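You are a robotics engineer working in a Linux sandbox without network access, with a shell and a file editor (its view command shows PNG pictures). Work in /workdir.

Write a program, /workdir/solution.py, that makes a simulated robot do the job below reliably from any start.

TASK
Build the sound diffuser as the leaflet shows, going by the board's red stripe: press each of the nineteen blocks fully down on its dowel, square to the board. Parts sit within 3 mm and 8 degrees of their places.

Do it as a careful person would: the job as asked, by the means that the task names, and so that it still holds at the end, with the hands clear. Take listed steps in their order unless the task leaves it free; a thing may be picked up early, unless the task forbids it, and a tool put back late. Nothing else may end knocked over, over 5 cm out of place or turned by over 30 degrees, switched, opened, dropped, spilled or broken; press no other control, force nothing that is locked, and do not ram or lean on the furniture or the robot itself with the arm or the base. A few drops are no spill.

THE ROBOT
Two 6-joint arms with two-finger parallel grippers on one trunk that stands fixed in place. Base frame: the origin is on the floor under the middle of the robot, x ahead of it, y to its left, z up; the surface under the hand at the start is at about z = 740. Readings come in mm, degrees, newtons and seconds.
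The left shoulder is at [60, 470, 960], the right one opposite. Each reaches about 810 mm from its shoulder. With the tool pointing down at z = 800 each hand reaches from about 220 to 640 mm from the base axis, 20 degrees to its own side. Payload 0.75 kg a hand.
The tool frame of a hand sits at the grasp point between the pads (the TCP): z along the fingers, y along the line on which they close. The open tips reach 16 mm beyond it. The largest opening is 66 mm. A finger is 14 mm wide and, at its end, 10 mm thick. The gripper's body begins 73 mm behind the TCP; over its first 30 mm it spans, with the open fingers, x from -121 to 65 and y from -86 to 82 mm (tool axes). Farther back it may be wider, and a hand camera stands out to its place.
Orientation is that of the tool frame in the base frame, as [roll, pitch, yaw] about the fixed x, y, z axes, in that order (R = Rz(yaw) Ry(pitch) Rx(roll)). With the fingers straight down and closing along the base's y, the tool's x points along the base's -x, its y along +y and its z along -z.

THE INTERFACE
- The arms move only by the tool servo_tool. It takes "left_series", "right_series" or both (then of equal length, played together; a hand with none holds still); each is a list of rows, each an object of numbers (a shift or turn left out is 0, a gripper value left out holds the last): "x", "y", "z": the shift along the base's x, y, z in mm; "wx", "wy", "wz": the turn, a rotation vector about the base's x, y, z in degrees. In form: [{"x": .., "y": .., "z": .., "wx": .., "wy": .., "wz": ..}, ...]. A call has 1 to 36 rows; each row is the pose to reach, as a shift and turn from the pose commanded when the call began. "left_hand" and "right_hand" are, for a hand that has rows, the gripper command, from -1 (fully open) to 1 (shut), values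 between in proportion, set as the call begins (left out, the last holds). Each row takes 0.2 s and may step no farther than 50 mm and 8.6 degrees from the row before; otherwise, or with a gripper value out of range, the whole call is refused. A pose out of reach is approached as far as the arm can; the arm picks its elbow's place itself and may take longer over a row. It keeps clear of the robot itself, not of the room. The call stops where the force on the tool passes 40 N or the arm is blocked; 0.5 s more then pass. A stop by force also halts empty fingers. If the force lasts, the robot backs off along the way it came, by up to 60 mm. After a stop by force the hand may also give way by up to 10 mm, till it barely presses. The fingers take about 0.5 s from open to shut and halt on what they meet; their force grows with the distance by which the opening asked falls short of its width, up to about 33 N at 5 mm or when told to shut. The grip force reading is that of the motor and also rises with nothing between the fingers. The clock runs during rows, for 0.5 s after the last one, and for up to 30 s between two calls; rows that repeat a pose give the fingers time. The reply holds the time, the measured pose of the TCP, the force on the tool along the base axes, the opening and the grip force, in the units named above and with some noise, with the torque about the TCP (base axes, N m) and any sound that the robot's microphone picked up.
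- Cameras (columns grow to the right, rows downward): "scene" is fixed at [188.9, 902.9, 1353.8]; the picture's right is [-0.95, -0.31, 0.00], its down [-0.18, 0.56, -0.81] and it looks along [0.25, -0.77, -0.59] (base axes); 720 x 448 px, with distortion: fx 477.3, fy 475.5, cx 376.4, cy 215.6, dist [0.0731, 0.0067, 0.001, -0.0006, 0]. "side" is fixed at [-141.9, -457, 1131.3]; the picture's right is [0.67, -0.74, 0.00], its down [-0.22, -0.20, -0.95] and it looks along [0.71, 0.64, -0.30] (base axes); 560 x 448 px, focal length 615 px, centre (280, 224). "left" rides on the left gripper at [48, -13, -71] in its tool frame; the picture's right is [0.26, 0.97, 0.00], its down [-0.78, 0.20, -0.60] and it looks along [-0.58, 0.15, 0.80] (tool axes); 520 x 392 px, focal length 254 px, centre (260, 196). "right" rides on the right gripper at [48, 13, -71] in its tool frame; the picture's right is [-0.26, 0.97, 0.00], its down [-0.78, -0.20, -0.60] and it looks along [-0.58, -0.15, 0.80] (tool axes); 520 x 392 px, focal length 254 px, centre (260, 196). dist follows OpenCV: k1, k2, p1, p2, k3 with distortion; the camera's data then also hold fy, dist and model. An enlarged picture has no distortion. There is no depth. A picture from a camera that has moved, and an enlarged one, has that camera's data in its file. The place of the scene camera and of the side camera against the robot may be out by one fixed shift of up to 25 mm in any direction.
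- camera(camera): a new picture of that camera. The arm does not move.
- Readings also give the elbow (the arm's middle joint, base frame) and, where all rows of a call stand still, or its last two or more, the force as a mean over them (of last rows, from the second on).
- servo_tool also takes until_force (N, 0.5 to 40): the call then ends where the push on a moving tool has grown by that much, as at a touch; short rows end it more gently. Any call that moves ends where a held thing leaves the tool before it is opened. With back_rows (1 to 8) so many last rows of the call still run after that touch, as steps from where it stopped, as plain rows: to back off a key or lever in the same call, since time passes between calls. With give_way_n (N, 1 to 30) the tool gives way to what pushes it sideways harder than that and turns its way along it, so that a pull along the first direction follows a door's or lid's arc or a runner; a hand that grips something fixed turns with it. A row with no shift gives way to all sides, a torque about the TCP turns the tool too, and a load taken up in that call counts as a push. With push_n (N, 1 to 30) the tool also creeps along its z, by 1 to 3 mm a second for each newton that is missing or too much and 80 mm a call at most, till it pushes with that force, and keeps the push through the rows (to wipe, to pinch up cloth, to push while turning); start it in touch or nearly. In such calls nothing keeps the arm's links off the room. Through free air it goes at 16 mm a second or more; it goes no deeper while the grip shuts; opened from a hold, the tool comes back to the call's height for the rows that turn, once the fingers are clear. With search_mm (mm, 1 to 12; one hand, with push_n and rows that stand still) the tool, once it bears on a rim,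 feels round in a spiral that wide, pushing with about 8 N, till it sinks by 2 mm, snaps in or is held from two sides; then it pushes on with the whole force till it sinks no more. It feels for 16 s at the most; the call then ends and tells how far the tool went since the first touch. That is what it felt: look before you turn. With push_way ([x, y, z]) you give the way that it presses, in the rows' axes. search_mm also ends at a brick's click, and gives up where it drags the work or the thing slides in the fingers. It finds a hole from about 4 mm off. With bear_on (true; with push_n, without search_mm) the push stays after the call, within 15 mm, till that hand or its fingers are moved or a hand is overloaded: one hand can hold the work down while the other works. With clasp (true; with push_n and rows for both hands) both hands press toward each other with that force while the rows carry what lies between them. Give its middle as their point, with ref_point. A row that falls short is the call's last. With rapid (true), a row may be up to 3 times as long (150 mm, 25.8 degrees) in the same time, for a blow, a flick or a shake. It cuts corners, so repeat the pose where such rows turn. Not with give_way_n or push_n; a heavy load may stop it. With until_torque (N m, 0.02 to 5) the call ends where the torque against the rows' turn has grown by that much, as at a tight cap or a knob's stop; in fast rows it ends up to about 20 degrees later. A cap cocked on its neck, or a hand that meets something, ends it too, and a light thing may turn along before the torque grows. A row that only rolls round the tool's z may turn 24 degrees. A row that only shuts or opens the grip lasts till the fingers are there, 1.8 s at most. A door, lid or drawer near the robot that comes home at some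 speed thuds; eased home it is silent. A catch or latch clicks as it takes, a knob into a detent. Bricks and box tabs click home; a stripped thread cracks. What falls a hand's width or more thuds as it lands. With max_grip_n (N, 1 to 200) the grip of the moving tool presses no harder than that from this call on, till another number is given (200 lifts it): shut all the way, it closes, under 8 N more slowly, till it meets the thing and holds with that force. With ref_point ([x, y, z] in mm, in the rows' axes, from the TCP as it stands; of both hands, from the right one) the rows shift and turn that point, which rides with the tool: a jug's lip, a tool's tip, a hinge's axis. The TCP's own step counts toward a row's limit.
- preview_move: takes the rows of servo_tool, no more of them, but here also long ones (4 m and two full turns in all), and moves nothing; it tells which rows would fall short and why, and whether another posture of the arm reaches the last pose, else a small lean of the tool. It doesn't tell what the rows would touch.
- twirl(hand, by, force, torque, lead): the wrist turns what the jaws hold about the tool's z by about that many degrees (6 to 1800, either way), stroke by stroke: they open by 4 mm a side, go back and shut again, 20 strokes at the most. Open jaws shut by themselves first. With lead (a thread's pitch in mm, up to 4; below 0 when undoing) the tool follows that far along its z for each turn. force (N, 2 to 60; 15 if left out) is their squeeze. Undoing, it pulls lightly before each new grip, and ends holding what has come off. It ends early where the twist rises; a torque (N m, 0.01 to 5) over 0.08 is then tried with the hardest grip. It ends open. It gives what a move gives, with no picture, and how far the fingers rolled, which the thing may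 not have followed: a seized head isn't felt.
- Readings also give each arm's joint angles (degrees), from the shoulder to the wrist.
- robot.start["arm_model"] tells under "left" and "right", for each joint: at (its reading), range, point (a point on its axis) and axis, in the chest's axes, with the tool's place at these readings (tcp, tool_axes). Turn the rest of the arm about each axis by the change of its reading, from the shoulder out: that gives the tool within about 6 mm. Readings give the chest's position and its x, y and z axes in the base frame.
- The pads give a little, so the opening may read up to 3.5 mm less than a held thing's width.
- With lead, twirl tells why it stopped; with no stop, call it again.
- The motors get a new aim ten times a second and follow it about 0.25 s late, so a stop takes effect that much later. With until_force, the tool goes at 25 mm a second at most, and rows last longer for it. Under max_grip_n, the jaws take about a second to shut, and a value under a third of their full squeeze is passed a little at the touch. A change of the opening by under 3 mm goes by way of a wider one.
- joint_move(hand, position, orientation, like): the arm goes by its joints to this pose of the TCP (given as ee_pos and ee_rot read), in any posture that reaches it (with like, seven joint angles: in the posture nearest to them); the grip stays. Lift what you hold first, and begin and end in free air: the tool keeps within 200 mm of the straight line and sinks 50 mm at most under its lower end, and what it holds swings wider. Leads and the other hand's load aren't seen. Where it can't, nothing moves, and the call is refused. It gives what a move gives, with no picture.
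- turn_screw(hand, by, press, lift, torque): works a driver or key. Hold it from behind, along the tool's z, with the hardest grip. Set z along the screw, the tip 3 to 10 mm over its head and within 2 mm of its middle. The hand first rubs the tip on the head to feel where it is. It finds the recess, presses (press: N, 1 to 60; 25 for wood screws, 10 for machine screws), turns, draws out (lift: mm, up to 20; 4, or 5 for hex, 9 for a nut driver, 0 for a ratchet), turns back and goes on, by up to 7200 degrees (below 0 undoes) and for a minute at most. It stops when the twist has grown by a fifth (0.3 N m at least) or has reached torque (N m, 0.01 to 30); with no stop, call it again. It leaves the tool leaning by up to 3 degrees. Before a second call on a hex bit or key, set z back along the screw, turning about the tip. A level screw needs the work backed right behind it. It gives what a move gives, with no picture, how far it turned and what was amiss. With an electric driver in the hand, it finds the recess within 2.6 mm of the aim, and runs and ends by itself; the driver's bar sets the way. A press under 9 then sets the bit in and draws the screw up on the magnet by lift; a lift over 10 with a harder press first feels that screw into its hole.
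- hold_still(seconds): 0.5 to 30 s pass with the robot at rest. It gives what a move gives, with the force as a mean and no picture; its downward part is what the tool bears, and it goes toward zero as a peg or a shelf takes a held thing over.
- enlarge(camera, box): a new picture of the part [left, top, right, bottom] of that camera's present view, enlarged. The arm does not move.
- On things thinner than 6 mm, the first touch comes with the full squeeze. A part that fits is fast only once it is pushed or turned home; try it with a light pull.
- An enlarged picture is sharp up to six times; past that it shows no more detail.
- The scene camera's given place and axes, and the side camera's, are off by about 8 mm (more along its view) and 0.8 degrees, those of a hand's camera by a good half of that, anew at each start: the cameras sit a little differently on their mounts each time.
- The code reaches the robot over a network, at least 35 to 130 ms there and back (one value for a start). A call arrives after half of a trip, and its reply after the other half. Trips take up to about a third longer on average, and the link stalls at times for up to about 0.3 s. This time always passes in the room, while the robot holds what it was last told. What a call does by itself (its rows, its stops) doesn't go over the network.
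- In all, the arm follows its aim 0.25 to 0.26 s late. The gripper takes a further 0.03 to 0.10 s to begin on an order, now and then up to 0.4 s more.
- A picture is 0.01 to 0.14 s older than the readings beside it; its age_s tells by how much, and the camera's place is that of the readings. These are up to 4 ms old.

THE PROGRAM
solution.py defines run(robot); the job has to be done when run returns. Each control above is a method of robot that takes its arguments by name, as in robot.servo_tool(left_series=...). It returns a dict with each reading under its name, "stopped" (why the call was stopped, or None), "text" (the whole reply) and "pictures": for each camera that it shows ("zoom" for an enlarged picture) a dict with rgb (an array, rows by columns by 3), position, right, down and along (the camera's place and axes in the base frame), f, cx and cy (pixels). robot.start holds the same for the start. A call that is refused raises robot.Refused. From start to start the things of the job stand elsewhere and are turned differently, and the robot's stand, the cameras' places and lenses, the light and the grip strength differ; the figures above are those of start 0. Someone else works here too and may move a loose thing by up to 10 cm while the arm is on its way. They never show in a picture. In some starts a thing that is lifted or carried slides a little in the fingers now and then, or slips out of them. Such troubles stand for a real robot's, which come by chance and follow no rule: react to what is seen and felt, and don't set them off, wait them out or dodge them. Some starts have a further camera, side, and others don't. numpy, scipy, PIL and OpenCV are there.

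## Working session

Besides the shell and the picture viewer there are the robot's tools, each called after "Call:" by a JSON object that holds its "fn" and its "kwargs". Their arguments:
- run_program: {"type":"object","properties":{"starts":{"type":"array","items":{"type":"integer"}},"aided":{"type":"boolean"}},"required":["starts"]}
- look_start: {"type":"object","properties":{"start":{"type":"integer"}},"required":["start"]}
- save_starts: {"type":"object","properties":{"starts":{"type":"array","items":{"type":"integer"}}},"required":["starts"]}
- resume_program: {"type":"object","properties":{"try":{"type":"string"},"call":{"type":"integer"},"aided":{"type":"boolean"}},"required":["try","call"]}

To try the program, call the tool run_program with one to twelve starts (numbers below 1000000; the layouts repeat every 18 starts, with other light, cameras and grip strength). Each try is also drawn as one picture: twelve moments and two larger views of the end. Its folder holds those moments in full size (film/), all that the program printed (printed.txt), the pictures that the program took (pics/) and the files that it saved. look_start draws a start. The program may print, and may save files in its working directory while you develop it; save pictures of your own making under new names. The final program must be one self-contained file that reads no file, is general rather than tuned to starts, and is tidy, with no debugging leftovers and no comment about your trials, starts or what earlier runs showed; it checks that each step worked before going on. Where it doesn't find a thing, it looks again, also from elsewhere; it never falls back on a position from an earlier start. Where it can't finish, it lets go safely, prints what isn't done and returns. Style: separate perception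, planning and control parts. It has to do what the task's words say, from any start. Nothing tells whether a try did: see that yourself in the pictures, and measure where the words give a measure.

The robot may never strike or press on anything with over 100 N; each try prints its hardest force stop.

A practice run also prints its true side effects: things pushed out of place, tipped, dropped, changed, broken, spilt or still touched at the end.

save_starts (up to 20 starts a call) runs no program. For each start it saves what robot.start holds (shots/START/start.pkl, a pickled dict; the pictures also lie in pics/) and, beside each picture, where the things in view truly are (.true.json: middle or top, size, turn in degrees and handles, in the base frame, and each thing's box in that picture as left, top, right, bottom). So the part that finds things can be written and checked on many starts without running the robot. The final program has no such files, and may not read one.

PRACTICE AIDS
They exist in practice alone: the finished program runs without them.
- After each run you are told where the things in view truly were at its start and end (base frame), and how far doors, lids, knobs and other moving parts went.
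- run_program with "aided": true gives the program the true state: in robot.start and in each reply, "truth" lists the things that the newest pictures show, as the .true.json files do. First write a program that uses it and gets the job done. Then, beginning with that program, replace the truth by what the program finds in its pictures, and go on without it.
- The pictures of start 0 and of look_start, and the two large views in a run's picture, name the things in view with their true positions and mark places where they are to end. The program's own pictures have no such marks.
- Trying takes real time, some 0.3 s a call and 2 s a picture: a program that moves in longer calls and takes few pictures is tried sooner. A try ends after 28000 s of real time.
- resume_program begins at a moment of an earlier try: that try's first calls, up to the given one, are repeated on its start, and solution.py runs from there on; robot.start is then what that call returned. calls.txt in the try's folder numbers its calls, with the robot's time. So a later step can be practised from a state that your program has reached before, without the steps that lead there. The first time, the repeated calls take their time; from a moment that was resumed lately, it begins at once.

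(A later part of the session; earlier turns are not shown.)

Call:
{"fn": "run_program", "kwargs": {"starts": [0], "aided": true}}

```text
start 0: the program ran to its end; ended at 3 s after 7 calls; force stops 0; side effects: none; picture: runs/002_start0/film.png
truly, at the start (base frame, mm): diffuser board middle [442.0, 228.0, 755.0], turned -93.0 degrees; short diffuser block middle [422.0, 369.0, 752.0], turned -99.0 degrees; short diffuser block middle [323.0, 63.0, 752.0], turned -135.0 degrees; short diffuser block middle [361.0, 381.0, 752.0], turned -91.0 degrees; short diffuser block middle [383.0, -144.0, 752.0], turned -81.0 degrees; short diffuser block middle [395.0, 1.0, 752.0], turned -37.0 degrees; medium diffuser block middle [427.0, 571.0, 765.0], turned 107.0 degrees; medium diffuser block middle [417.0, 467.0, 765.0], turned 119.0 degrees; medium diffuser block middle [508.0, -196.0, 765.0], turned -124.0 degrees; medium diffuser block middle [328.0, 447.0, 765.0], turned -87.0 degrees; medium diffuser block middle [403.0, 64.0, 765.0], turned -117.0 degrees; long diffuser block middle [414.0, -69.0, 777.0], turned 15.0 degrees; long diffuser block middle [481.0, 16.0, 777.0], turned 171.0 degrees; long diffuser block middle [545.0, 536.0, 777.0], turned -62.0 degrees; long diffuser block middle [490.0, -57.0, 777.0], turned -75.0 degrees; long diffuser block middle [487.0, 450.0, 777.0], turned -89.0 degrees
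truly, at the end (base frame, mm): diffuser board middle [442.0, 228.0, 755.0], turned -93.0 degrees; short diffuser block middle [422.0, 369.0, 752.0], turned -99.0 degrees; short diffuser block middle [323.0, 63.0, 752.0], turned -135.0 degrees; short diffuser block middle [361.0, 381.0, 752.0], turned -91.0 degrees; short diffuser block middle [383.0, -144.0, 752.0], turned -81.0 degrees; short diffuser block middle [395.0, 1.0, 752.0], turned -37.0 degrees; medium diffuser block middle [427.0, 571.0, 765.0], turned 107.0 degrees; medium diffuser block middle [417.0, 467.0, 765.0], turned 119.0 degrees; medium diffuser block middle [508.0, -196.0, 765.0], turned -124.0 degrees; medium diffuser block middle [328.0, 447.0, 765.0], turned -87.0 degrees; medium diffuser block middle [403.0, 64.0, 765.0], turned -117.0 degrees; long diffuser block middle [414.0, -69.0, 777.0], turned 15.0 degrees; long diffuser block middle [481.0, 16.0, 777.0], turned 171.0 degrees; long diffuser block middle [545.0, 536.0, 777.0], turned -62.0 degrees; long diffuser block middle [490.0, -57.0, 777.0], turned -75.0 degrees; long diffuser block middle [487.0, 450.0, 777.0], turned -89.0 degrees
208.0 mm and 0.0 degrees; no clear posture reaches the last pose from here)', 'truth': [{'name': 'diffuser board', 'centre': [442.0, 228.0, 755.0], 'size': [200.0, 208.0, 31.0], 'yaw': -93.0, 'tilt': 0, 'foot_top_z': [740.0, 771.0]}, {'name': 'short diffuser block', 'centre': [422.0, 369.0, 752.0], 'size': [34.0, 34.0, 25.0], 'yaw': -99.0, 'tilt': 0, 'foot_top_z': [740.0, 765.0]}, {'name': 'short diffuser block', 'centre': [323.0, 63.0, 752.0], 'size': [34.0, 34.0, 25.0], 'yaw': -135.0, 'tilt': 0, 'foot_top_z': [740.0, 765.0]}, {'name': 'short diffuser block', 'centre': [361.0, 381.0, 752.0], 'size':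 [34.0, 34.0, 25.0], 'yaw': -91.0, 'tilt': 0, 'foot_top_z': [740.0, 765.0]}, {'name': 'short diffuser block', 'centre': [383.0, -144.0, 752.0], 'size': [34.0, 34.0, 25.0], 'yaw': -81.0, 'tilt': 0, 'foot_top_z': [740.0, 765.0]}, {'name': 'short diffuser block', 'centre': [395.0, 1.0, 752.0], 'size': [34.0, 34.0, 25.0], 'yaw': -37.0, 'tilt': 0, 'foot_top_z': [740.0, 765.0]}, {'name': 'medium diffuser block', 'centre': [427.0, 571.0, 765.0], 'size': [34.0, 34.0, 50.0], 'yaw': 107.0, 'tilt': 0, 'foot_top_z': [740.0, 790.0]}, {'name': 'medium diffuser block', 'centre': [417.0, 467.0, 765.0], 'size': [34.0, 34.0, 50.0], 'yaw': 119.0, 'tilt': 0, 'foot_top_z': [740.0, 790.0]}, {'name': 'medium diffuser block', 'centre': [508.0, -196.0, 765.0], 'size': [34.0, 34.0, 50.0], 'yaw': -124.0, 'tilt': 0, 'foot_top_z': [740.0, 790.0]}, {'name': 'medium diffuser block', 'centre': [328.0, 447.0, 765.0], 'size': [34.0, 34.0, 50.0], 'yaw': -87.0, 'tilt': 0, 'foot_top_z': [740.0, 790.0]}, {'name': 'medium diffuser block', 'centre': [403.0, 64.0, 765.0], 'size': [34.0, 34.0, 50.0], 'yaw': -117.0, 'tilt': 0, 'foot_top_z': [740.0, 790.0]}, {'name': 'long diffuser block', 'centre': [414.0, -69.0, 777.0], 'size': [34.0, 34.0, 75.0], 'yaw': 15.0, 'tilt': 0, 'foot_top_z': [740.0, 815.0]}, {'name': 'long diffuser block', 'centre': [481.0, 16.0, 777.0], 'size': [34.0, 34.0, 75.0], 'yaw': 171.0, 'tilt': 0, 'foot_top_z': [740.0, 815.0]}, {'name': 'long diffuser block', 'centre': [545.0, 536.0, 777.0], 'size': [34.0, 34.0, 75.0], 'yaw': -62.0, 'tilt': 0, 'foot_top_z': [740.0, 815.0]}, {'name': 'long diffuser block', 'centre': [490.0, -57.0, 777.0], 'size': [34.0, 34.0, 75.0], 'yaw': -75.0, 'tilt': 0, 'foot_top_z': [740.0, 815.0]}, {'name': 'long diffuser block', 'centre': [487.0, 450.0, 777.0], 'size': [34.0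, 34.0, 75.0], 'yaw': -89.0, 'tilt': 0, 'foot_top_z': [740.0, 815.0]}], 'pictures': {}}
```

```bash
cd /workdir; ls -R runs/002_start0; cut -c1-900 runs/002_start0/printed.txt; cat runs/002_start0/calls.txt | cut -c1-300
```

```text
runs/002_start0:
calls.txt
film
film.png
pics
printed.txt
solution.py

runs/002_start0/film:
00_0s.png
01_0s.png
02_0s.png
03_0s.png
04_0s.png
05_0s.png
06_3s.png
07_3s.png
08_3s.png
09_3s.png
10_3s.png
11_3s.png

runs/002_start0/pics:
000_left.json
000_left.png
000_right.json
000_right.png
000_scene.json
000_scene.png
000_side.json
000_side.png
001_zoom.json
001_zoom.png
002_zoom.json
002_zoom.png
003_zoom.json
003_zoom.png
005_left.json
005_left.png
006_zoom.json
006_zoom.png
[{'name': 'diffuser board', 'centre': [442.0, 228.0, 755.0], 'size': [200.0, 208.0, 31.0], 'yaw': -93.0, 'tilt': 0, 'foot_top_z': [740.0, 771.0]}, {'name': 'short diffuser block', 'centre': [422.0, 369.0, 752.0], 'size': [34.0, 34.0, 25.0], 'yaw': -99.0, 'tilt': 0, 'foot_top_z': [740.0, 765.0]}, {'name': 'short diffuser block', 'centre': [323.0, 63.0, 752.0], 'size': [34.0, 34.0, 25.0], 'yaw': -135.0, 'tilt': 0, 'foot_top_z': [740.0, 765.0]}, {'name': 'short diffuser block', 'centre': [361.0, 381.0, 752.0], 'size': [34.0, 34.0, 25.0], 'yaw': -91.0, 'tilt': 0, 'foot_top_z': [740.0, 765.0]}, {'name': 'short diffuser block', 'centre': [383.0, -144.0, 752.0], 'size': [34.0, 34.0, 25.0], 'yaw': -81.0, 'tilt': 0, 'foot_top_z': [740.0, 765.0]}, {'name': 'short diffuser block', 'centre': [395.0, 1.0, 752.0], 'size': [34.0, 34.0, 25.0], 'yaw': -37.0, 'tilt': 0, 'foot_top_z': [740.0, 765.0]}, {'na
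['Refused', 'start']
1.61 times; it has an f, cx and cy of its own (450, 720, 3) {'position': array([ 188.9,  902.9, 1353.8]), 'right': array([-0.9506, -0.3106,  0.    ]), 'down': array([-0.1824,  0.5584, -0.8093]), 'along': array([ 0.2513, -0.7693, -0.5874]), 'f': 769.3, 'cx': 592.7, 'cy': 249.8, 'age_s': 0.072}
2.42 times; it has an f, cx and cy of its own (392, 520, 3)
1.00 times; it has an f, cx and cy of its own (392, 520, 3)
time_s: 2.9
left_ee_pos: [365.6, 227.1, 995.2]
left_ee_rot: [178.9, 33.8, 179.0]
left_contact_force: [5.3, -5.9, 0.9]
left_wrist_torque: [0.06, 0.08, 0.1]
left_width: 65.9
left_finger_force: 0.1
left_joint angles: [51.5, -5.4, 0.0, 115.5, -33.6, 52.9, 67.4]
left_elbow: [78.4, 443.7, 1264.3]
right_ee_pos: [337.8, -100.1, 981.6]
right_ee_rot: [-179.2, -0.4, -179.8]
right_contact_force: [-1.3, -2.3, -1.6]
right_wrist_torque: [0.21, -0.06, 0.04]
right_width: 66.0
right_finger_force: 0.1
right_joint angles: [53.2, 22.0, 0.0, 74.6, -0.2, 84.3, 52.9]
right_elbow: [157.4, -337.9, 1216.2]
left joints allow a turn about the tool's z of: [240.0, -100.0]
chest position: [0.1, 0.1, 959.9]
chest axes: [[1.0, 0.0, 0.0], [0.0, 1.0, 0.0], [0.0, 0.0, 1.0]] [] ['stopped', 'text', 'time_s', 'left_ee_pos', 'left_ee_rot', 'left_contact_force', 'left_wrist_torque', 'left_width', 'left_finger_force', 'left_joint angles', 'left_elbow', 'right_ee_pos', 'right_ee_rot', 'right_contact_force', 'right_wrist_torque', 'right_width', 'right_finger_force', 'right_joint angles', 'right_elbow', "left joints allow a turn about the tool's z of", 'chest position', 'chest axes', 'truth', 'pictures']
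taken
1.63 times; it has an f, cx and cy of its own (392, 520, 3)
[{'name': 'diffuser board', 'centre': [442.0, 228.0, 755.0], 'size': [200.0, 208.0, 31.0], 'yaw': -93.0, 'tilt': 0, 'foot_top_z': [740.0, 771.0]}, {'name': 'short diffuser block', 'centre': [422.0, 369.0, 752.0], 'size': [34.0, 34.0, 25.0], 'yaw': -99.0, 'tilt': 0, 'foot_top_z': [740.0, 765.0]}, {'name': 'short diffuser block', 'centre': [323.0, 63.0, 752.0], 'size': [34.0, 34.0, 25.0], 'yaw': -135.0, 'tilt': 0, 'foot_top_z': [740.0, 765.0]}, {'name': 'short diffuser block', 'centre': [361.0, 381.0, 752.0], 'size': [34.0, 34.0, 25.0], 'yaw': -91.0, 'tilt': 0, 'foot_top_z': [740.0, 765.0]}, {'name': 'short diffuser block', 'centre': [383.0, -144.0, 752.0], 'size': [34.0, 34.0, 25.0], 'yaw': -81.0, 'tilt': 0, 'foot_top_z': [740.0, 765.0]}, {'name': 'short diffuser block', 'centre': [395.0, 1.0, 752.0], 'size': [34.0, 34.0, 25.0], 'yaw': -37.0, 'tilt': 0, 'foot_top_z': [740.0, 765.0]}, {'na
{'stopped': None, 'text': 'left hand would fall short: row 1 (row 1: the arm would meet the other arm; short by 208.0 mm and 0.0 degrees; no clear posture reaches the last pose from here)', 'left hand would fall short': 'row 1 (row 1: the arm would meet the other arm; short by 208.0 mm and 0.0 degrees; no clear posture reaches the last pose from here)', 'truth': [{'name': 'diffuser board', 'centre': [442.0, 228.0, 755.0], 'size': [200.0, 208.0, 31.0], 'yaw': -93.0, 'tilt': 0, 'foot_top_z': [740.0, 771.0]}, {'name': 'short diffuser block', 'centre': [422.0, 369.0, 752.0], 'size': [34.0, 34.0, 25.0], 'yaw': -99.0, 'tilt': 0, 'foot_top_z': [740.0, 765.0]}, {'name': 'short diffuser block', 'centre': [323.0, 63.0, 752.0], 'size': [34.0, 34.0, 25.0], 'yaw': -135.0, 'tilt': 0, 'foot_top_z': [740.0, 765.0]}, {'name': 'short diffuser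 block', 'centre': [361.0, 381.0, 752.0], 'size': [34.0, 34.0, 2
1 0.2 s enlarge
2 0.2 s enlarge
3 0.3 s enlarge
4 2.9 s servo_tool
5 3.0 s camera
6 3.0 s enlarge
7 3.1 s preview_move
```

View /workdir/runs/002_start0/pics/006_zoom.png

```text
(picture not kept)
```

View /workdir/runs/002_start0/pics/005_left.png

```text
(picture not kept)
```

View /workdir/runs/002_start0/pics/001_zoom.png

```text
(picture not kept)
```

View /workdir/runs/002_start0/film.png

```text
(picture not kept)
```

```bash
cd /workdir; cat > solution.py <<'E'
import numpy as np, pickle
from scipy.spatial.transform import Rotation as Rot
def pose(r,h): return np.array(r[h+'_ee_pos']), Rot.from_euler('xyz',r[h+'_ee_rot'],degrees=True)
def go(robot,r,h,p,R):
    p0,R0=pose(r,h); d=p-p0; w=(R*R0.inv()).as_rotvec(degrees=True)
    n=int(max(np.linalg.norm(d)/30,np.linalg.norm(w)/6))+1
    rows=[dict(zip(['x','y','z','wx','wy','wz'],map(float,np.r_[d,w]*i/n))) for i in range(1,n+1)]
    r=robot.servo_tool(**{h+'_series':rows})
    print(r['stopped'],r[h+'_ee_pos'],p,r[h+'_ee_rot'],r[h+'_joint angles'])
    return r
def proj(c,P):
    d=np.array(P)-c['position']; z=d@c['along']
    return np.array([c['cx']+c['f']*(d@c['right'])/z,c['cy']+c['f']*(d@c['down'])/z])
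def run(robot):
    r=robot.start
    b=np.array([t for t in r['truth'] if 'board' in t['name']][0]['centre'])
    D=Rot.from_euler('xyz',[180,0,180],degrees=True)
    r=go(robot,r,'right',np.array([300,-330,1020.]),D)
    r=go(robot,r,'left',np.array([b[0]-10,b[1]-10,1000.]),Rot.from_euler('y',-10,degrees=True)*D)
    c=robot.camera(camera='left')['pictures']['left']
    u=proj(c,b+[215,-80,60])
    robot.enlarge(camera='left',box=[int(u[0]-90),int(u[1]-68),int(u[0]+90),int(u[1]+68)])
E
```

```text
(no output)
```

Call:
{"fn": "run_program", "kwargs": {"starts": [0,1,2,11], "aided": true}}

```text
start 0: the program ran to its end; ended at 5 s after 4 calls; force stops 0; side effects: none; picture: runs/003_start0/film.png
truly, at the start (base frame, mm): diffuser board middle [442.0, 228.0, 755.0], turned -93.0 degrees; short diffuser block middle [422.0, 369.0, 752.0], turned -99.0 degrees; short diffuser block middle [323.0, 63.0, 752.0], turned -135.0 degrees; short diffuser block middle [361.0, 381.0, 752.0], turned -91.0 degrees; short diffuser block middle [383.0, -144.0, 752.0], turned -81.0 degrees; short diffuser block middle [395.0, 1.0, 752.0], turned -37.0 degrees; medium diffuser block middle [427.0, 571.0, 765.0], turned 107.0 degrees; medium diffuser block middle [417.0, 467.0, 765.0], turned 119.0 degrees; medium diffuser block middle [508.0, -196.0, 765.0], turned -124.0 degrees; medium diffuser block middle [328.0, 447.0, 765.0], turned -87.0 degrees; medium diffuser block middle [403.0, 64.0, 765.0], turned -117.0 degrees; long diffuser block middle [414.0, -69.0, 777.0], turned 15.0 degrees; long diffuser block middle [481.0, 16.0, 777.0], turned 171.0 degrees; long diffuser block middle [545.0, 536.0, 777.0], turned -62.0 degrees; long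 diffuser block middle [490.0, -57.0, 777.0], turned -75.0 degrees; long diffuser block middle [487.0, 450.0, 777.0], turned -89.0 degrees
truly, at the end (base frame, mm): diffuser board middle [442.0, 228.0, 755.0], turned -93.0 degrees; short diffuser block middle [422.0, 369.0, 752.0], turned -99.0 degrees; short diffuser block middle [323.0, 63.0, 752.0], turned -135.0 degrees; short diffuser block middle [361.0, 381.0, 752.0], turned -91.0 degrees; short diffuser block middle [383.0, -144.0, 752.0], turned -81.0 degrees; short diffuser block middle [395.0, 1.0, 752.0], turned -37.0 degrees; medium diffuser block middle [427.0, 571.0, 765.0], turned 107.0 degrees; medium diffuser block middle [417.0, 467.0, 765.0], turned 119.0 degrees; medium diffuser block middle [508.0, -196.0, 765.0], turned -124.0 degrees; medium diffuser block middle [328.0, 447.0, 765.0], turned -87.0 degrees; medium diffuser block middle [403.0, 64.0, 765.0], turned -117.0 degrees; long diffuser block middle [414.0, -69.0, 777.0], turned 15.0 degrees; long diffuser block middle [481.0, 16.0, 777.0], turned 171.0 degrees; long diffuser block middle [545.0, 536.0, 777.0], turned -62.0 degrees; long diffuser block middle [490.0, -57.0, 777.0], turned -75.0 degrees; long diffuser block middle [487.0, 450.0, 777.0], turned -89.0 degrees
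None [301.5, -326.8, 1023.9] [ 300. -330. 1020.] [179.7, -0.1, 180.0] [30.5, -14.4, 0.0, 112.4, 0.3, 81.9, 30.4]
None [429.6, 219.0, 1004.4] [ 432.  218. 1000.] [-179.2, 9.8, -180.0] [36.5, 11.9, 0.0, 85.7, -5.4, 74.1, 37.5]

start 1: the program ran to its end; ended at 4 s after 4 calls; force stops 0; side effects: none; picture: runs/003_start1/film.png
truly, at the start (base frame, mm): diffuser board middle [406.0, 220.0, 755.0], turned -90.0 degrees; short diffuser block middle [362.0, 379.0, 752.0], turned -76.0 degrees; short diffuser block middle [307.0, 9.0, 752.0], turned 156.0 degrees; short diffuser block middle [291.0, 362.0, 752.0], turned -97.0 degrees; short diffuser block middle [335.0, -72.0, 752.0], turned -88.0 degrees; short diffuser block middle [349.0, 81.0, 752.0], turned -81.0 degrees; medium diffuser block middle [346.0, 542.0, 765.0], turned 158.0 degrees; medium diffuser block middle [410.0, 479.0, 765.0], turned -91.0 degrees; medium diffuser block middle [306.0, -128.0, 765.0], turned -73.0 degrees; medium diffuser block middle [322.0, 445.0, 765.0], turned 15.0 degrees; medium diffuser block middle [491.0, 44.0, 765.0], turned -172.0 degrees; long diffuser block middle [391.0, -118.0, 777.0], turned -8.0 degrees; long diffuser block middle [590.0, 129.0, 777.0], turned 6.0 degrees; long diffuser block middle [478.0, 529.0, 777.0], turned 42.0 degrees; long diffuser block middle [430.0, -31.0, 777.0], turned -69.0 degrees; long diffuser block middle [536.0, 442.0, 777.0], turned -108.0 degrees
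truly, at the end (base frame, mm): diffuser board middle [406.0, 220.0, 755.0], turned -90.0 degrees; short diffuser block middle [362.0, 379.0, 752.0], turned -76.0 degrees; short diffuser block middle [307.0, 9.0, 752.0], turned 156.0 degrees; short diffuser block middle [291.0, 362.0, 752.0], turned -97.0 degrees; short diffuser block middle [335.0, -72.0, 752.0], turned -88.0 degrees; short diffuser block middle [349.0, 81.0, 752.0], turned -81.0 degrees; medium diffuser block middle [346.0, 542.0, 765.0], turned 158.0 degrees; medium diffuser block middle [410.0, 479.0, 765.0], turned -91.0 degrees; medium diffuser block middle [306.0, -128.0, 765.0], turned -73.0 degrees; medium diffuser block middle [322.0, 445.0, 765.0], turned 15.0 degrees; medium diffuser block middle [491.0, 44.0, 765.0], turned -172.0 degrees; long diffuser block middle [391.0, -118.0, 777.0], turned -8.0 degrees; long diffuser block middle [590.0, 129.0, 777.0], turned 6.0 degrees; long diffuser block middle [478.0, 529.0, 777.0], turned 42.0 degrees; long diffuser block middle [430.0, -31.0, 777.0], turned -69.0 degrees; long diffuser block middle [536.0, 442.0, 777.0], turned -108.0 degrees
None [300.0, -329.2, 1023.4] [ 300. -330. 1020.] [179.7, -0.3, 179.8] [30.0, -14.7, 0.0, 112.7, 0.5, 82.1, 30.1]
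None [395.3, 209.2, 996.2] [ 396.  210. 1000.] [179.2, 9.4, 179.7] [41.0, 9.1, 0.0, 91.2, -7.0, 73.2, 42.3]

start 2: the program ran to its end; ended at 3 s after 4 calls; force stops 0; side effects: none; picture: runs/003_start2/film.png
truly, at the start (base frame, mm): diffuser board middle [406.0, 170.0, 755.0], turned -90.0 degrees; short diffuser block middle [339.0, 310.0, 752.0], turned -103.0 degrees; short diffuser block middle [286.0, -58.0, 752.0], turned -72.0 degrees; short diffuser block middle [276.0, 320.0, 752.0], turned 14.0 degrees; short diffuser block middle [370.0, -219.0, 752.0], turned 117.0 degrees; short diffuser block middle [285.0, 30.0, 752.0], turned -110.0 degrees; medium diffuser block middle [299.0, 497.0, 765.0], turned -54.0 degrees; medium diffuser block middle [445.0, 331.0, 765.0], turned -75.0 degrees; medium diffuser block middle [367.0, -146.0, 765.0], turned -105.0 degrees; medium diffuser block middle [307.0, 408.0, 765.0], turned -92.0 degrees; medium diffuser block middle [371.0, 30.0, 765.0], turned 43.0 degrees; long diffuser block middle [442.0, -167.0, 777.0], turned -11.0 degrees; long diffuser block middle [559.0, 117.0, 777.0], turned -122.0 degrees; long diffuser block middle [370.0, 455.0, 777.0], turned -116.0 degrees; long diffuser block middle [410.0, -63.0, 777.0], turned -70.0 degrees; long diffuser block middle [444.0, 398.0, 777.0], turned -75.0 degrees
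truly, at the end (base frame, mm): diffuser board middle [406.0, 170.0, 755.0], turned -90.0 degrees; short diffuser block middle [339.0, 310.0, 752.0], turned -103.0 degrees; short diffuser block middle [286.0, -58.0, 752.0], turned -72.0 degrees; short diffuser block middle [276.0, 320.0, 752.0], turned 14.0 degrees; short diffuser block middle [370.0, -219.0, 752.0], turned 117.0 degrees; short diffuser block middle [285.0, 30.0, 752.0], turned -110.0 degrees; medium diffuser block middle [299.0, 497.0, 765.0], turned -54.0 degrees; medium diffuser block middle [445.0, 331.0, 765.0], turned -75.0 degrees; medium diffuser block middle [367.0, -146.0, 765.0], turned -105.0 degrees; medium diffuser block middle [307.0, 408.0, 765.0], turned -92.0 degrees; medium diffuser block middle [371.0, 30.0, 765.0], turned 43.0 degrees; long diffuser block middle [442.0, -167.0, 777.0], turned -11.0 degrees; long diffuser block middle [559.0, 117.0, 777.0], turned -122.0 degrees; long diffuser block middle [370.0, 455.0, 777.0], turned -116.0 degrees; long diffuser block middle [410.0, -63.0, 777.0], turned -70.0 degrees; long diffuser block middle [444.0, 398.0, 777.0], turned -75.0 degrees
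None [302.0, -327.9, 1022.6] [ 300. -330. 1020.] [179.8, 0.3, 179.9] [30.4, -14.5, 0.0, 112.8, 0.1, 81.4, 30.4]
None [395.3, 159.1, 994.1] [ 396.  160. 1000.] [179.8, 8.8, 179.9] [45.6, 15.7, 0.0, 82.2, -6.6, 76.1, 46.8]

start 11: the program ran to its end; ended at 4 s after 4 calls; force stops 0; side effects: none; picture: runs/003_start11/film.png
truly, at the start (base frame, mm): diffuser board middle [390.0, 240.0, 755.0], turned 90.0 degrees; short diffuser block middle [392.0, 380.0, 752.0], turned -88.0 degrees; short diffuser block middle [347.0, -3.0, 752.0], turned -88.0 degrees; short diffuser block middle [301.0, 379.0, 752.0], turned -96.0 degrees; short diffuser block middle [306.0, -119.0, 752.0], turned -28.0 degrees; short diffuser block middle [323.0, 68.0, 752.0], turned -73.0 degrees; medium diffuser block middle [315.0, 527.0, 765.0], turned 66.0 degrees; medium diffuser block middle [451.0, 396.0, 765.0], turned -126.0 degrees; medium diffuser block middle [382.0, -77.0, 765.0], turned -70.0 degrees; medium diffuser block middle [309.0, 442.0, 765.0], turned 0.0 degrees; medium diffuser block middle [408.0, 81.0, 765.0], turned -82.0 degrees; long diffuser block middle [517.0, -68.0, 777.0], turned 101.0 degrees; long diffuser block middle [489.0, 40.0, 777.0], turned -35.0 degrees; long diffuser block middle [386.0, 520.0, 777.0], turned -90.0 degrees; long diffuser block middle [409.0, -1.0, 777.0], turned -162.0 degrees; long diffuser block middle [521.0, 391.0, 777.0], turned -129.0 degrees
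truly, at the end (base frame, mm): diffuser board middle [390.0, 240.0, 755.0], turned 90.0 degrees; short diffuser block middle [392.0, 380.0, 752.0], turned -88.0 degrees; short diffuser block middle [347.0, -3.0, 752.0], turned -88.0 degrees; short diffuser block middle [301.0, 379.0, 752.0], turned -96.0 degrees; short diffuser block middle [306.0, -119.0, 752.0], turned -28.0 degrees; short diffuser block middle [323.0, 68.0, 752.0], turned -73.0 degrees; medium diffuser block middle [315.0, 527.0, 765.0], turned 66.0 degrees; medium diffuser block middle [451.0, 396.0, 765.0], turned -126.0 degrees; medium diffuser block middle [382.0, -77.0, 765.0], turned -70.0 degrees; medium diffuser block middle [309.0, 442.0, 765.0], turned 0.0 degrees; medium diffuser block middle [408.0, 81.0, 765.0], turned -82.0 degrees; long diffuser block middle [517.0, -68.0, 777.0], turned 101.0 degrees; long diffuser block middle [489.0, 40.0, 777.0], turned -35.0 degrees; long diffuser block middle [386.0, 520.0, 777.0], turned -90.0 degrees; long diffuser block middle [409.0, -1.0, 777.0], turned -162.0 degrees; long diffuser block middle [521.0, 391.0, 777.0], turned -129.0 degrees
None [300.7, -328.1, 1023.5] [ 300. -330. 1020.] [179.6, -0.1, -180.0] [30.2, -14.6, 0.0, 112.6, 0.5, 81.9, 30.1]
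None [380.4, 230.1, 998.1] [ 380.  230. 1000.] [179.3, 9.3, 180.0] [40.1, 4.4, 0.0, 97.0, -6.9, 72.0, 41.8]
```

```bash
cd /workdir; cat > tile.py <<'E'
import sys
from PIL import Image
out,nc,scale=sys.argv[1],int(sys.argv[2]),float(sys.argv[3])
ims=[Image.open(f).convert('RGB') for f in sys.argv[4:]]
ims=[i.resize((int(i.width*scale),int(i.height*scale)),Image.LANCZOS) for i in ims]
w=max(i.width for i in ims);h=max(i.height for i in ims)
W=Image.new('RGB',(w*nc,h*((len(ims)+nc-1)//nc)))
for k,i in enumerate(ims): W.paste(i,((k%nc)*w,(k//nc)*h))
W.save(out)
E
python3 tile.py v/t.png 2 1 runs/003_start0/pics/00[34]*.png runs/003_start1/pics/00[34]*.png runs/003_start2/pics/00[34]*.png runs/003_start11/pics/00[34]*.png
```

```text
(no output)
```

View /workdir/v/t.png

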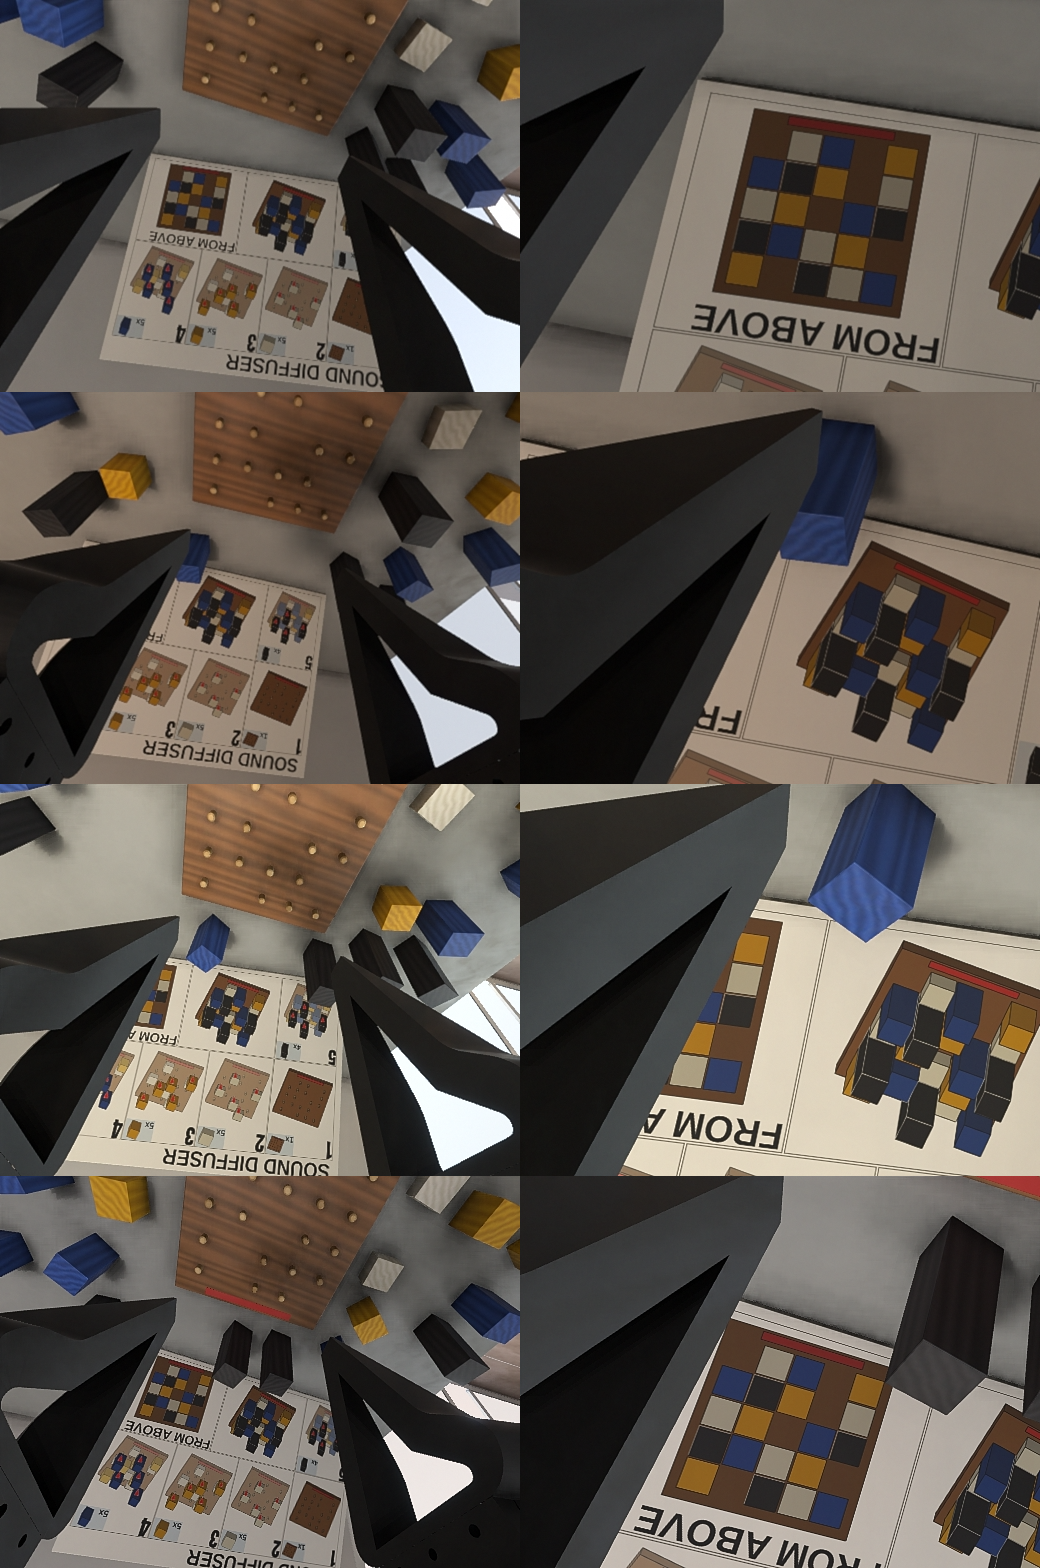

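```bash
cd /workdir; python3 -c "
import pickle,numpy as np
from scipy.spatial.transform import Rotation as Rot
np.set_printoptions(precision=2,suppress=True,linewidth=200)
for s in list(range(18)):
    st=pickle.load(open(f'shots/{s}/start.pkl','rb'))
    o=[]
    for h in ['left','right']:
        c=st['pictures'][h]; R=Rot.from_euler('xyz',st[h+'_ee_rot'],degrees=True).as_matrix(); p=np.array(st[h+'_ee_pos'])
        o+=[R.T@(c['position']-p),R.T@c['along'],c['f'],c['rgb'].shape[:2],'dist' in c]
    c=st['pictures']['scene']
    print(s,*o,c['f'],c['rgb'].shape[:2],'dist' in c, list(st['pictures'])[3:])
"
python3 tile.py v/t.png 4 0.75 shots/{0,1,2,3,4,5,6,7,8,9,10,11}/pics/000_left.png
```

```text
0 [ 47.99 -12.6  -70.57] [-0.58  0.15  0.8 ] 254.1 (392, 520) False [ 47.66  12.28 -72.22] [-0.58 -0.15  0.8 ] 254.1 (392, 520) False 477.3 (448, 720) True ['side']
1 [ 47.48 -12.29 -70.05] [-0.58  0.15  0.8 ] 254.1 (392, 520) False [ 48.36  12.47 -72.24] [-0.58 -0.15  0.8 ] 254.1 (392, 520) False 564.9 (448, 720) True ['side']
2 [ 48.29 -12.91 -70.46] [-0.58  0.15  0.8 ] 254.1 (392, 520) False [ 47.91  13.42 -72.14] [-0.58 -0.15  0.8 ] 254.1 (392, 520) False 483.7 (448, 720) True ['side']
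3 [ 48.5  -12.68 -70.98] [-0.58  0.15  0.8 ] 254.1 (392, 520) False [ 47.95  12.86 -71.85] [-0.58 -0.15  0.8 ] 254.1 (392, 520) False 607.7 (448, 720) True ['side']
4 [ 48.39 -13.2  -70.66] [-0.58  0.15  0.8 ] 254.1 (392, 520) False [ 48.3   13.29 -71.47] [-0.58 -0.15  0.8 ] 254.1 (392, 520) False 420.3 (448, 720) True ['side']
5 [ 48.17 -12.34 -70.87] [-0.58  0.15  0.8 ] 254.1 (392, 520) False [ 47.68  13.   -72.43] [-0.58 -0.15  0.8 ] 254.1 (392, 520) False 593.6 (448, 720) True ['side']
6 [ 48.14 -12.54 -70.75] [-0.58  0.15  0.8 ] 254.1 (392, 520) False [ 48.03  12.66 -71.64] [-0.58 -0.15  0.8 ] 254.1 (392, 520) False 464.0 (448, 720) True ['side']
7 [ 48.15 -12.58 -70.65] [-0.58  0.15  0.8 ] 254.1 (392, 520) False [ 47.78  12.89 -71.85] [-0.58 -0.15  0.8 ] 254.1 (392, 520) False 613.4 (448, 720) True ['side']
8 [ 48.44 -12.97 -70.27] [-0.58  0.15  0.8 ] 254.1 (392, 520) False [ 48.01  13.21 -72.14] [-0.58 -0.15  0.8 ] 254.1 (392, 520) False 613.4 (448, 720) True ['side']
9 [ 47.87 -12.73 -70.88] [-0.58  0.15  0.8 ] 254.1 (392, 520) False [ 48.26  12.16 -71.94] [-0.58 -0.15  0.8 ] 254.1 (392, 520) False 613.4 (448, 720) True ['side']
10 [ 48.24 -13.09 -70.21] [-0.58  0.15  0.8 ] 254.1 (392, 520) False [ 48.22  13.52 -71.79] [-0.58 -0.15  0.8 ] 254.1 (392, 520) False 613.4 (448, 720) True ['side']
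11 [ 47.69 -12.71 -70.23] [-0.58  0.15  0.8 ] 254.1 (392, 520) False [ 48.43  12.89 -72.01] [-0.58 -0.15  0.8 ] 254.1 (392, 520) False 529.6 (448, 720) True ['side']
12 [ 48.02 -12.25 -70.83] [-0.58  0.15  0.8 ] 254.1 (392, 520) False [ 47.55  13.01 -71.91] [-0.58 -0.15  0.8 ] 254.1 (392, 520) False 556.0 (448, 720) True ['side']
13 [ 48.17 -12.47 -70.75] [-0.58  0.15  0.8 ] 254.1 (392, 520) False [ 47.79  12.49 -72.34] [-0.58 -0.15  0.8 ] 254.1 (392, 520) False 613.4 (448, 720) True ['side']
14 [ 48.29 -12.61 -70.56] [-0.58  0.15  0.8 ] 254.1 (392, 520) False [ 47.78  13.19 -71.95] [-0.58 -0.15  0.8 ] 254.1 (392, 520) False 445.5 (448, 720) True ['side']
15 [ 48.12 -12.95 -70.83] [-0.58  0.15  0.8 ] 254.1 (392, 520) False [ 48.26  13.4  -72.19] [-0.57 -0.15  0.8 ] 254.1 (392, 520) False 613.4 (448, 720) True ['side']
16 [ 48.54 -12.65 -70.55] [-0.58  0.15  0.8 ] 254.1 (392, 520) False [ 47.86  13.07 -72.15] [-0.58 -0.16  0.8 ] 254.1 (392, 520) False 541.3 (448, 720) True ['side']
17 [ 48.22 -12.74 -70.84] [-0.58  0.15  0.8 ] 254.1 (392, 520) False [ 48.01  13.18 -72.17] [-0.58 -0.15  0.8 ] 254.1 (392, 520) False 613.4 (448, 720) True ['side']
```

View /workdir/v/t.png

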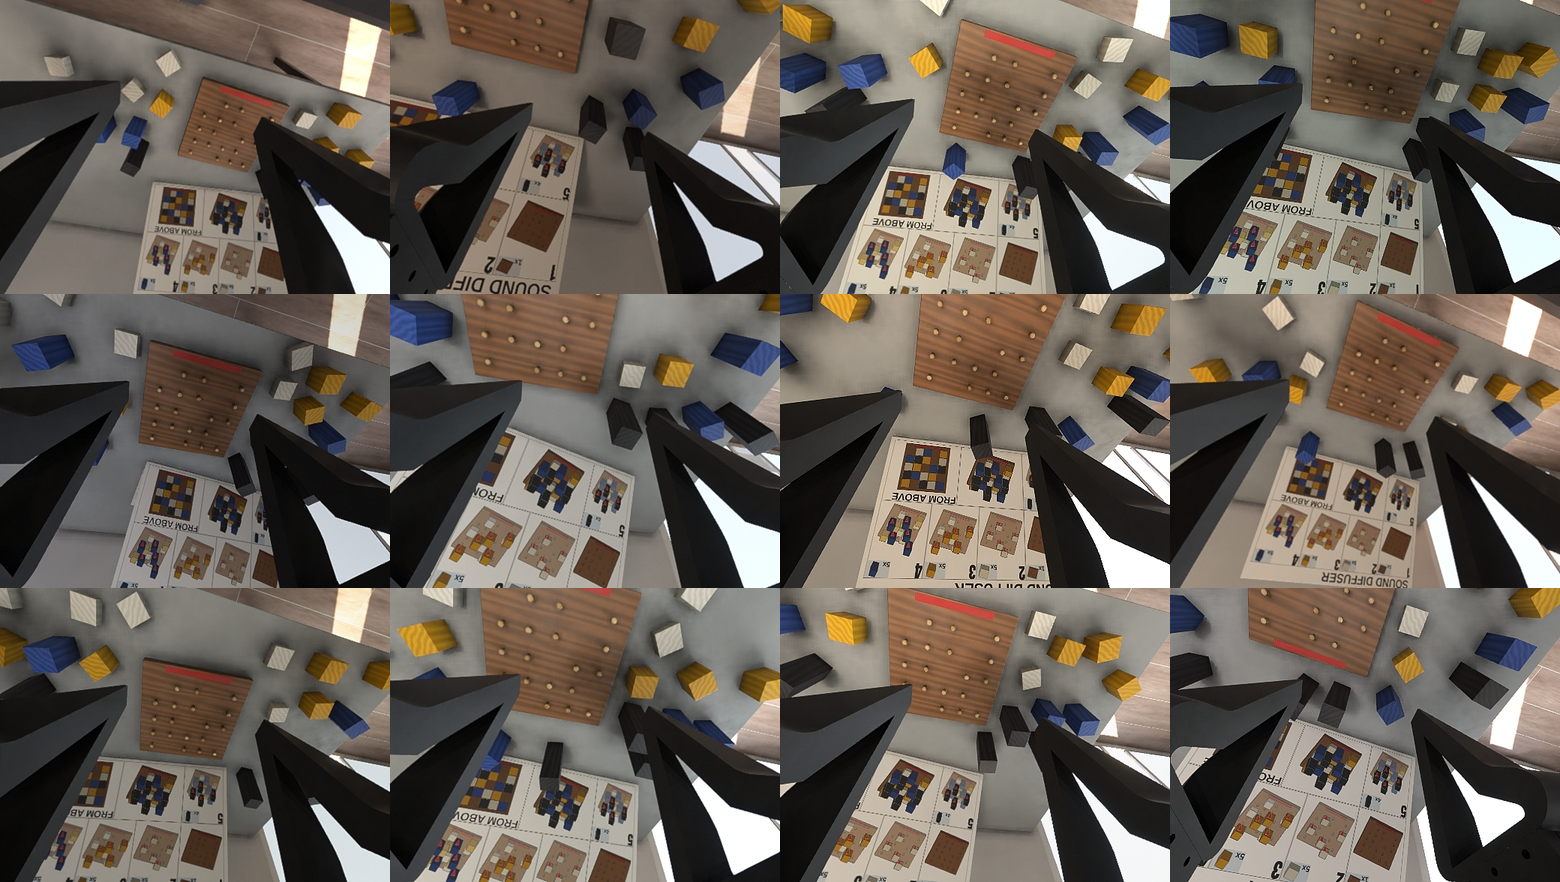

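```bash
cd /workdir; mkdir -p dev; cat > dev/rec.py <<'E'
import pickle as _pickle
class Rec:
    def __init__(s,robot):
        s._r=robot; s.start=robot.start; s.Refused=robot.Refused; s.log=[('start',{},robot.start)]
    def __getattr__(s,n):
        f=getattr(s._r,n)
        def g(**k):
            r=f(**k); s.log.append((n,k,r)); return r
        return g
    def save(s):
        _pickle.dump(s.log,open('log.pkl','wb'))
E
cat > dev/e1.py <<'E'
import numpy as np
from scipy.spatial.transform import Rotation as Rot
D=Rot.from_euler('xyz',[180,0,180],degrees=True)
def ry(a): return Rot.from_euler('y',a,degrees=True)
def rz(a): return Rot.from_euler('z',a,degrees=True)
def rx(a): return Rot.from_euler('x',a,degrees=True)
class Arm:
    def __init__(s,robot,h):
        s.robot=robot;s.h=h;s.r=robot.start; s.cp,s.cR=s.pose()
    def pose(s): return np.array(s.r[s.h+'_ee_pos']), Rot.from_euler('xyz',s.r[s.h+'_ee_rot'],degrees=True)
    def go(s,p,R,step=30,**k):
        p=np.array(p,float)
        d=p-s.cp; w=(R*s.cR.inv()).as_rotvec(degrees=True)
        n=int(max(np.linalg.norm(d)/step,np.linalg.norm(w)/6))+1
        rows=[dict(zip(['x','y','z','wx','wy','wz'],map(float,np.r_[d,w]*i/n))) for i in range(1,n+1)]
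        s.r=s.robot.servo_tool(**{s.h+'_series':rows},**k); s.cp,s.cR=p,R
        q,Q=s.pose()
        print(s.h[0],s.r['stopped'],p.round(1),(q-p).round(1),(Q*R.inv()).as_rotvec(degrees=True).round(1),s.r[s.h+'_contact_force'],s.r[s.h+'_width'],s.r['time_s'])
    def grip(s,v):
        s.r=s.robot.servo_tool(**{s.h+'_series':[{}],s.h+'_hand':v})
        print('grip',v,s.r[s.h+'_width'],s.r[s.h+'_finger_force'],s.r['time_s'])
    def pic(s): return s.robot.camera(camera=s.h)['pictures'][s.h]
def proj(c,P):
    d=np.array(P)-c['position']; z=d@c['along']
    return np.array([c['cx']+c['f']*(d@c['right'])/z,c['cy']+c['f']*(d@c['down'])/z])
def main(robot):
    r=robot.start
    b=np.array([t for t in r['truth'] if 'board' in t['name']][0]['centre'])
    L=Arm(robot,'left');R=Arm(robot,'right')
    R.go([330,-330,1020.],D)
    R.go([420,-150,950.],ry(20)*D);R.pic()
    R.go([380,-150,900.],rz(40)*ry(10)*D);R.pic()
    R.go([330,-330,1020.],D)
    for p,Q in [([0,0,250],ry(25)),([20,0,160],ry(15)),([-40,60,150],rz(-45)),([0,-30,150],rz(45)),([0,0,150],rz(-90)),([0,0,150],rz(90)),([-30,0,120],ry(0)),([0,0,150],ry(-20)),([0,200,220],ry(25)),([-30,-130,220],ry(20))]:
        L.go(b+p,Q*D); c=L.pic()
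    L.go(b+[30,0,120],ry(15)*D); c=L.pic()
    for bx in ([130,0,390,196],[0,0,260,196],[260,0,520,196]): robot.enlarge(camera='left',box=bx)
    L.go([480,-10,1000],ry(-10)*D)
    for v in (-1,-0.5,0,0.5,1):
        L.grip(v);L.pic()
    L.grip(-1)
    L.go(b+[0,0,120],D)
    for d in [[1,0,0]]*5+[[-1,0,0]]*8+[[0,1,0]]*5+[[0,-1,0]]*8+[[0,0,1]]*5+[[0,0,-1]]*8:
        L.go(L.cp+d,D)
    for d in [[0,0,20],[0,0,-20],[20,0,0],[-20,0,0],[0,20,0],[0,-20,0]]:
        L.go(L.cp+d,D)
        L.go(L.cp,D)
    u=proj(r['pictures']['scene'],b)
    robot.enlarge(camera='scene',box=[int(u[0]-90),int(u[1]-60),int(u[0]+90),int(u[1]+60)])
def run(robot):
    robot=Rec(robot)
    try: main(robot)
    finally: robot.save()
    print('\n'*3000)
E
cat dev/rec.py dev/e1.py > solution.py
```

```text
(no output)
```

Call:
{"fn": "run_program", "kwargs": {"starts": [2], "aided": true}}

```text
start 2: the program ran to its end; ended at 93 s after 96 calls; force stops 0; side effects: none; picture: runs/004_start2/film.png
truly, at the start (base frame, mm): diffuser board middle [406.0, 170.0, 755.0], turned -90.0 degrees; short diffuser block middle [339.0, 310.0, 752.0], turned -103.0 degrees; short diffuser block middle [286.0, -58.0, 752.0], turned -72.0 degrees; short diffuser block middle [276.0, 320.0, 752.0], turned 14.0 degrees; short diffuser block middle [370.0, -219.0, 752.0], turned 117.0 degrees; short diffuser block middle [285.0, 30.0, 752.0], turned -110.0 degrees; medium diffuser block middle [299.0, 497.0, 765.0], turned -54.0 degrees; medium diffuser block middle [445.0, 331.0, 765.0], turned -75.0 degrees; medium diffuser block middle [367.0, -146.0, 765.0], turned -105.0 degrees; medium diffuser block middle [307.0, 408.0, 765.0], turned -92.0 degrees; medium diffuser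 block middle [371.0, 30.0, 765.0], turned 43.0 degrees; long diffuser block middle [442.0, -167.0, 777.0], turned -11.0 degrees; long diffuser block middle [559.0, 117.0, 777.0], turned -122.0 degrees; long diffuser block middle [370.0, 455.0, 777.0], turned -116.0 degrees; long diffuser block middle [410.0, -63.0, 777.0], turned -70.0 degrees; long diffuser block middle [444.0, 398.0, 777.0], turned -75.0 degrees
truly, at the end (base frame, mm): diffuser board middle [406.0, 170.0, 755.0], turned -90.0 degrees; short diffuser block middle [339.0, 310.0, 752.0], turned -103.0 degrees; short diffuser block middle [286.0, -58.0, 752.0], turned -72.0 degrees; short diffuser block middle [276.0, 320.0, 752.0], turned 14.0 degrees; short diffuser block middle [370.0, -219.0, 752.0], turned 117.0 degrees; short diffuser block middle [285.0, 30.0, 752.0], turned -110.0 degrees; medium diffuser block middle [299.0, 497.0, 765.0], turned -54.0 degrees; medium diffuser block middle [445.0, 331.0, 765.0], turned -75.0 degrees; medium diffuser block middle [367.0, -146.0, 765.0], turned -105.0 degrees; medium diffuser block middle [307.0, 408.0, 765.0], turned -92.0 degrees; medium diffuser block middle [371.0, 30.0, 765.0], turned 43.0 degrees; long diffuser block middle [442.0, -167.0, 777.0], turned -11.0 degrees; long diffuser block middle [559.0, 117.0, 777.0], turned -122.0 degrees; long diffuser block middle [370.0, 455.0, 777.0], turned -116.0 degrees; long diffuser block middle [410.0, -63.0, 777.0], turned -70.0 degrees; long diffuser block middle [444.0, 398.0, 777.0], turned -75.0 degrees
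```

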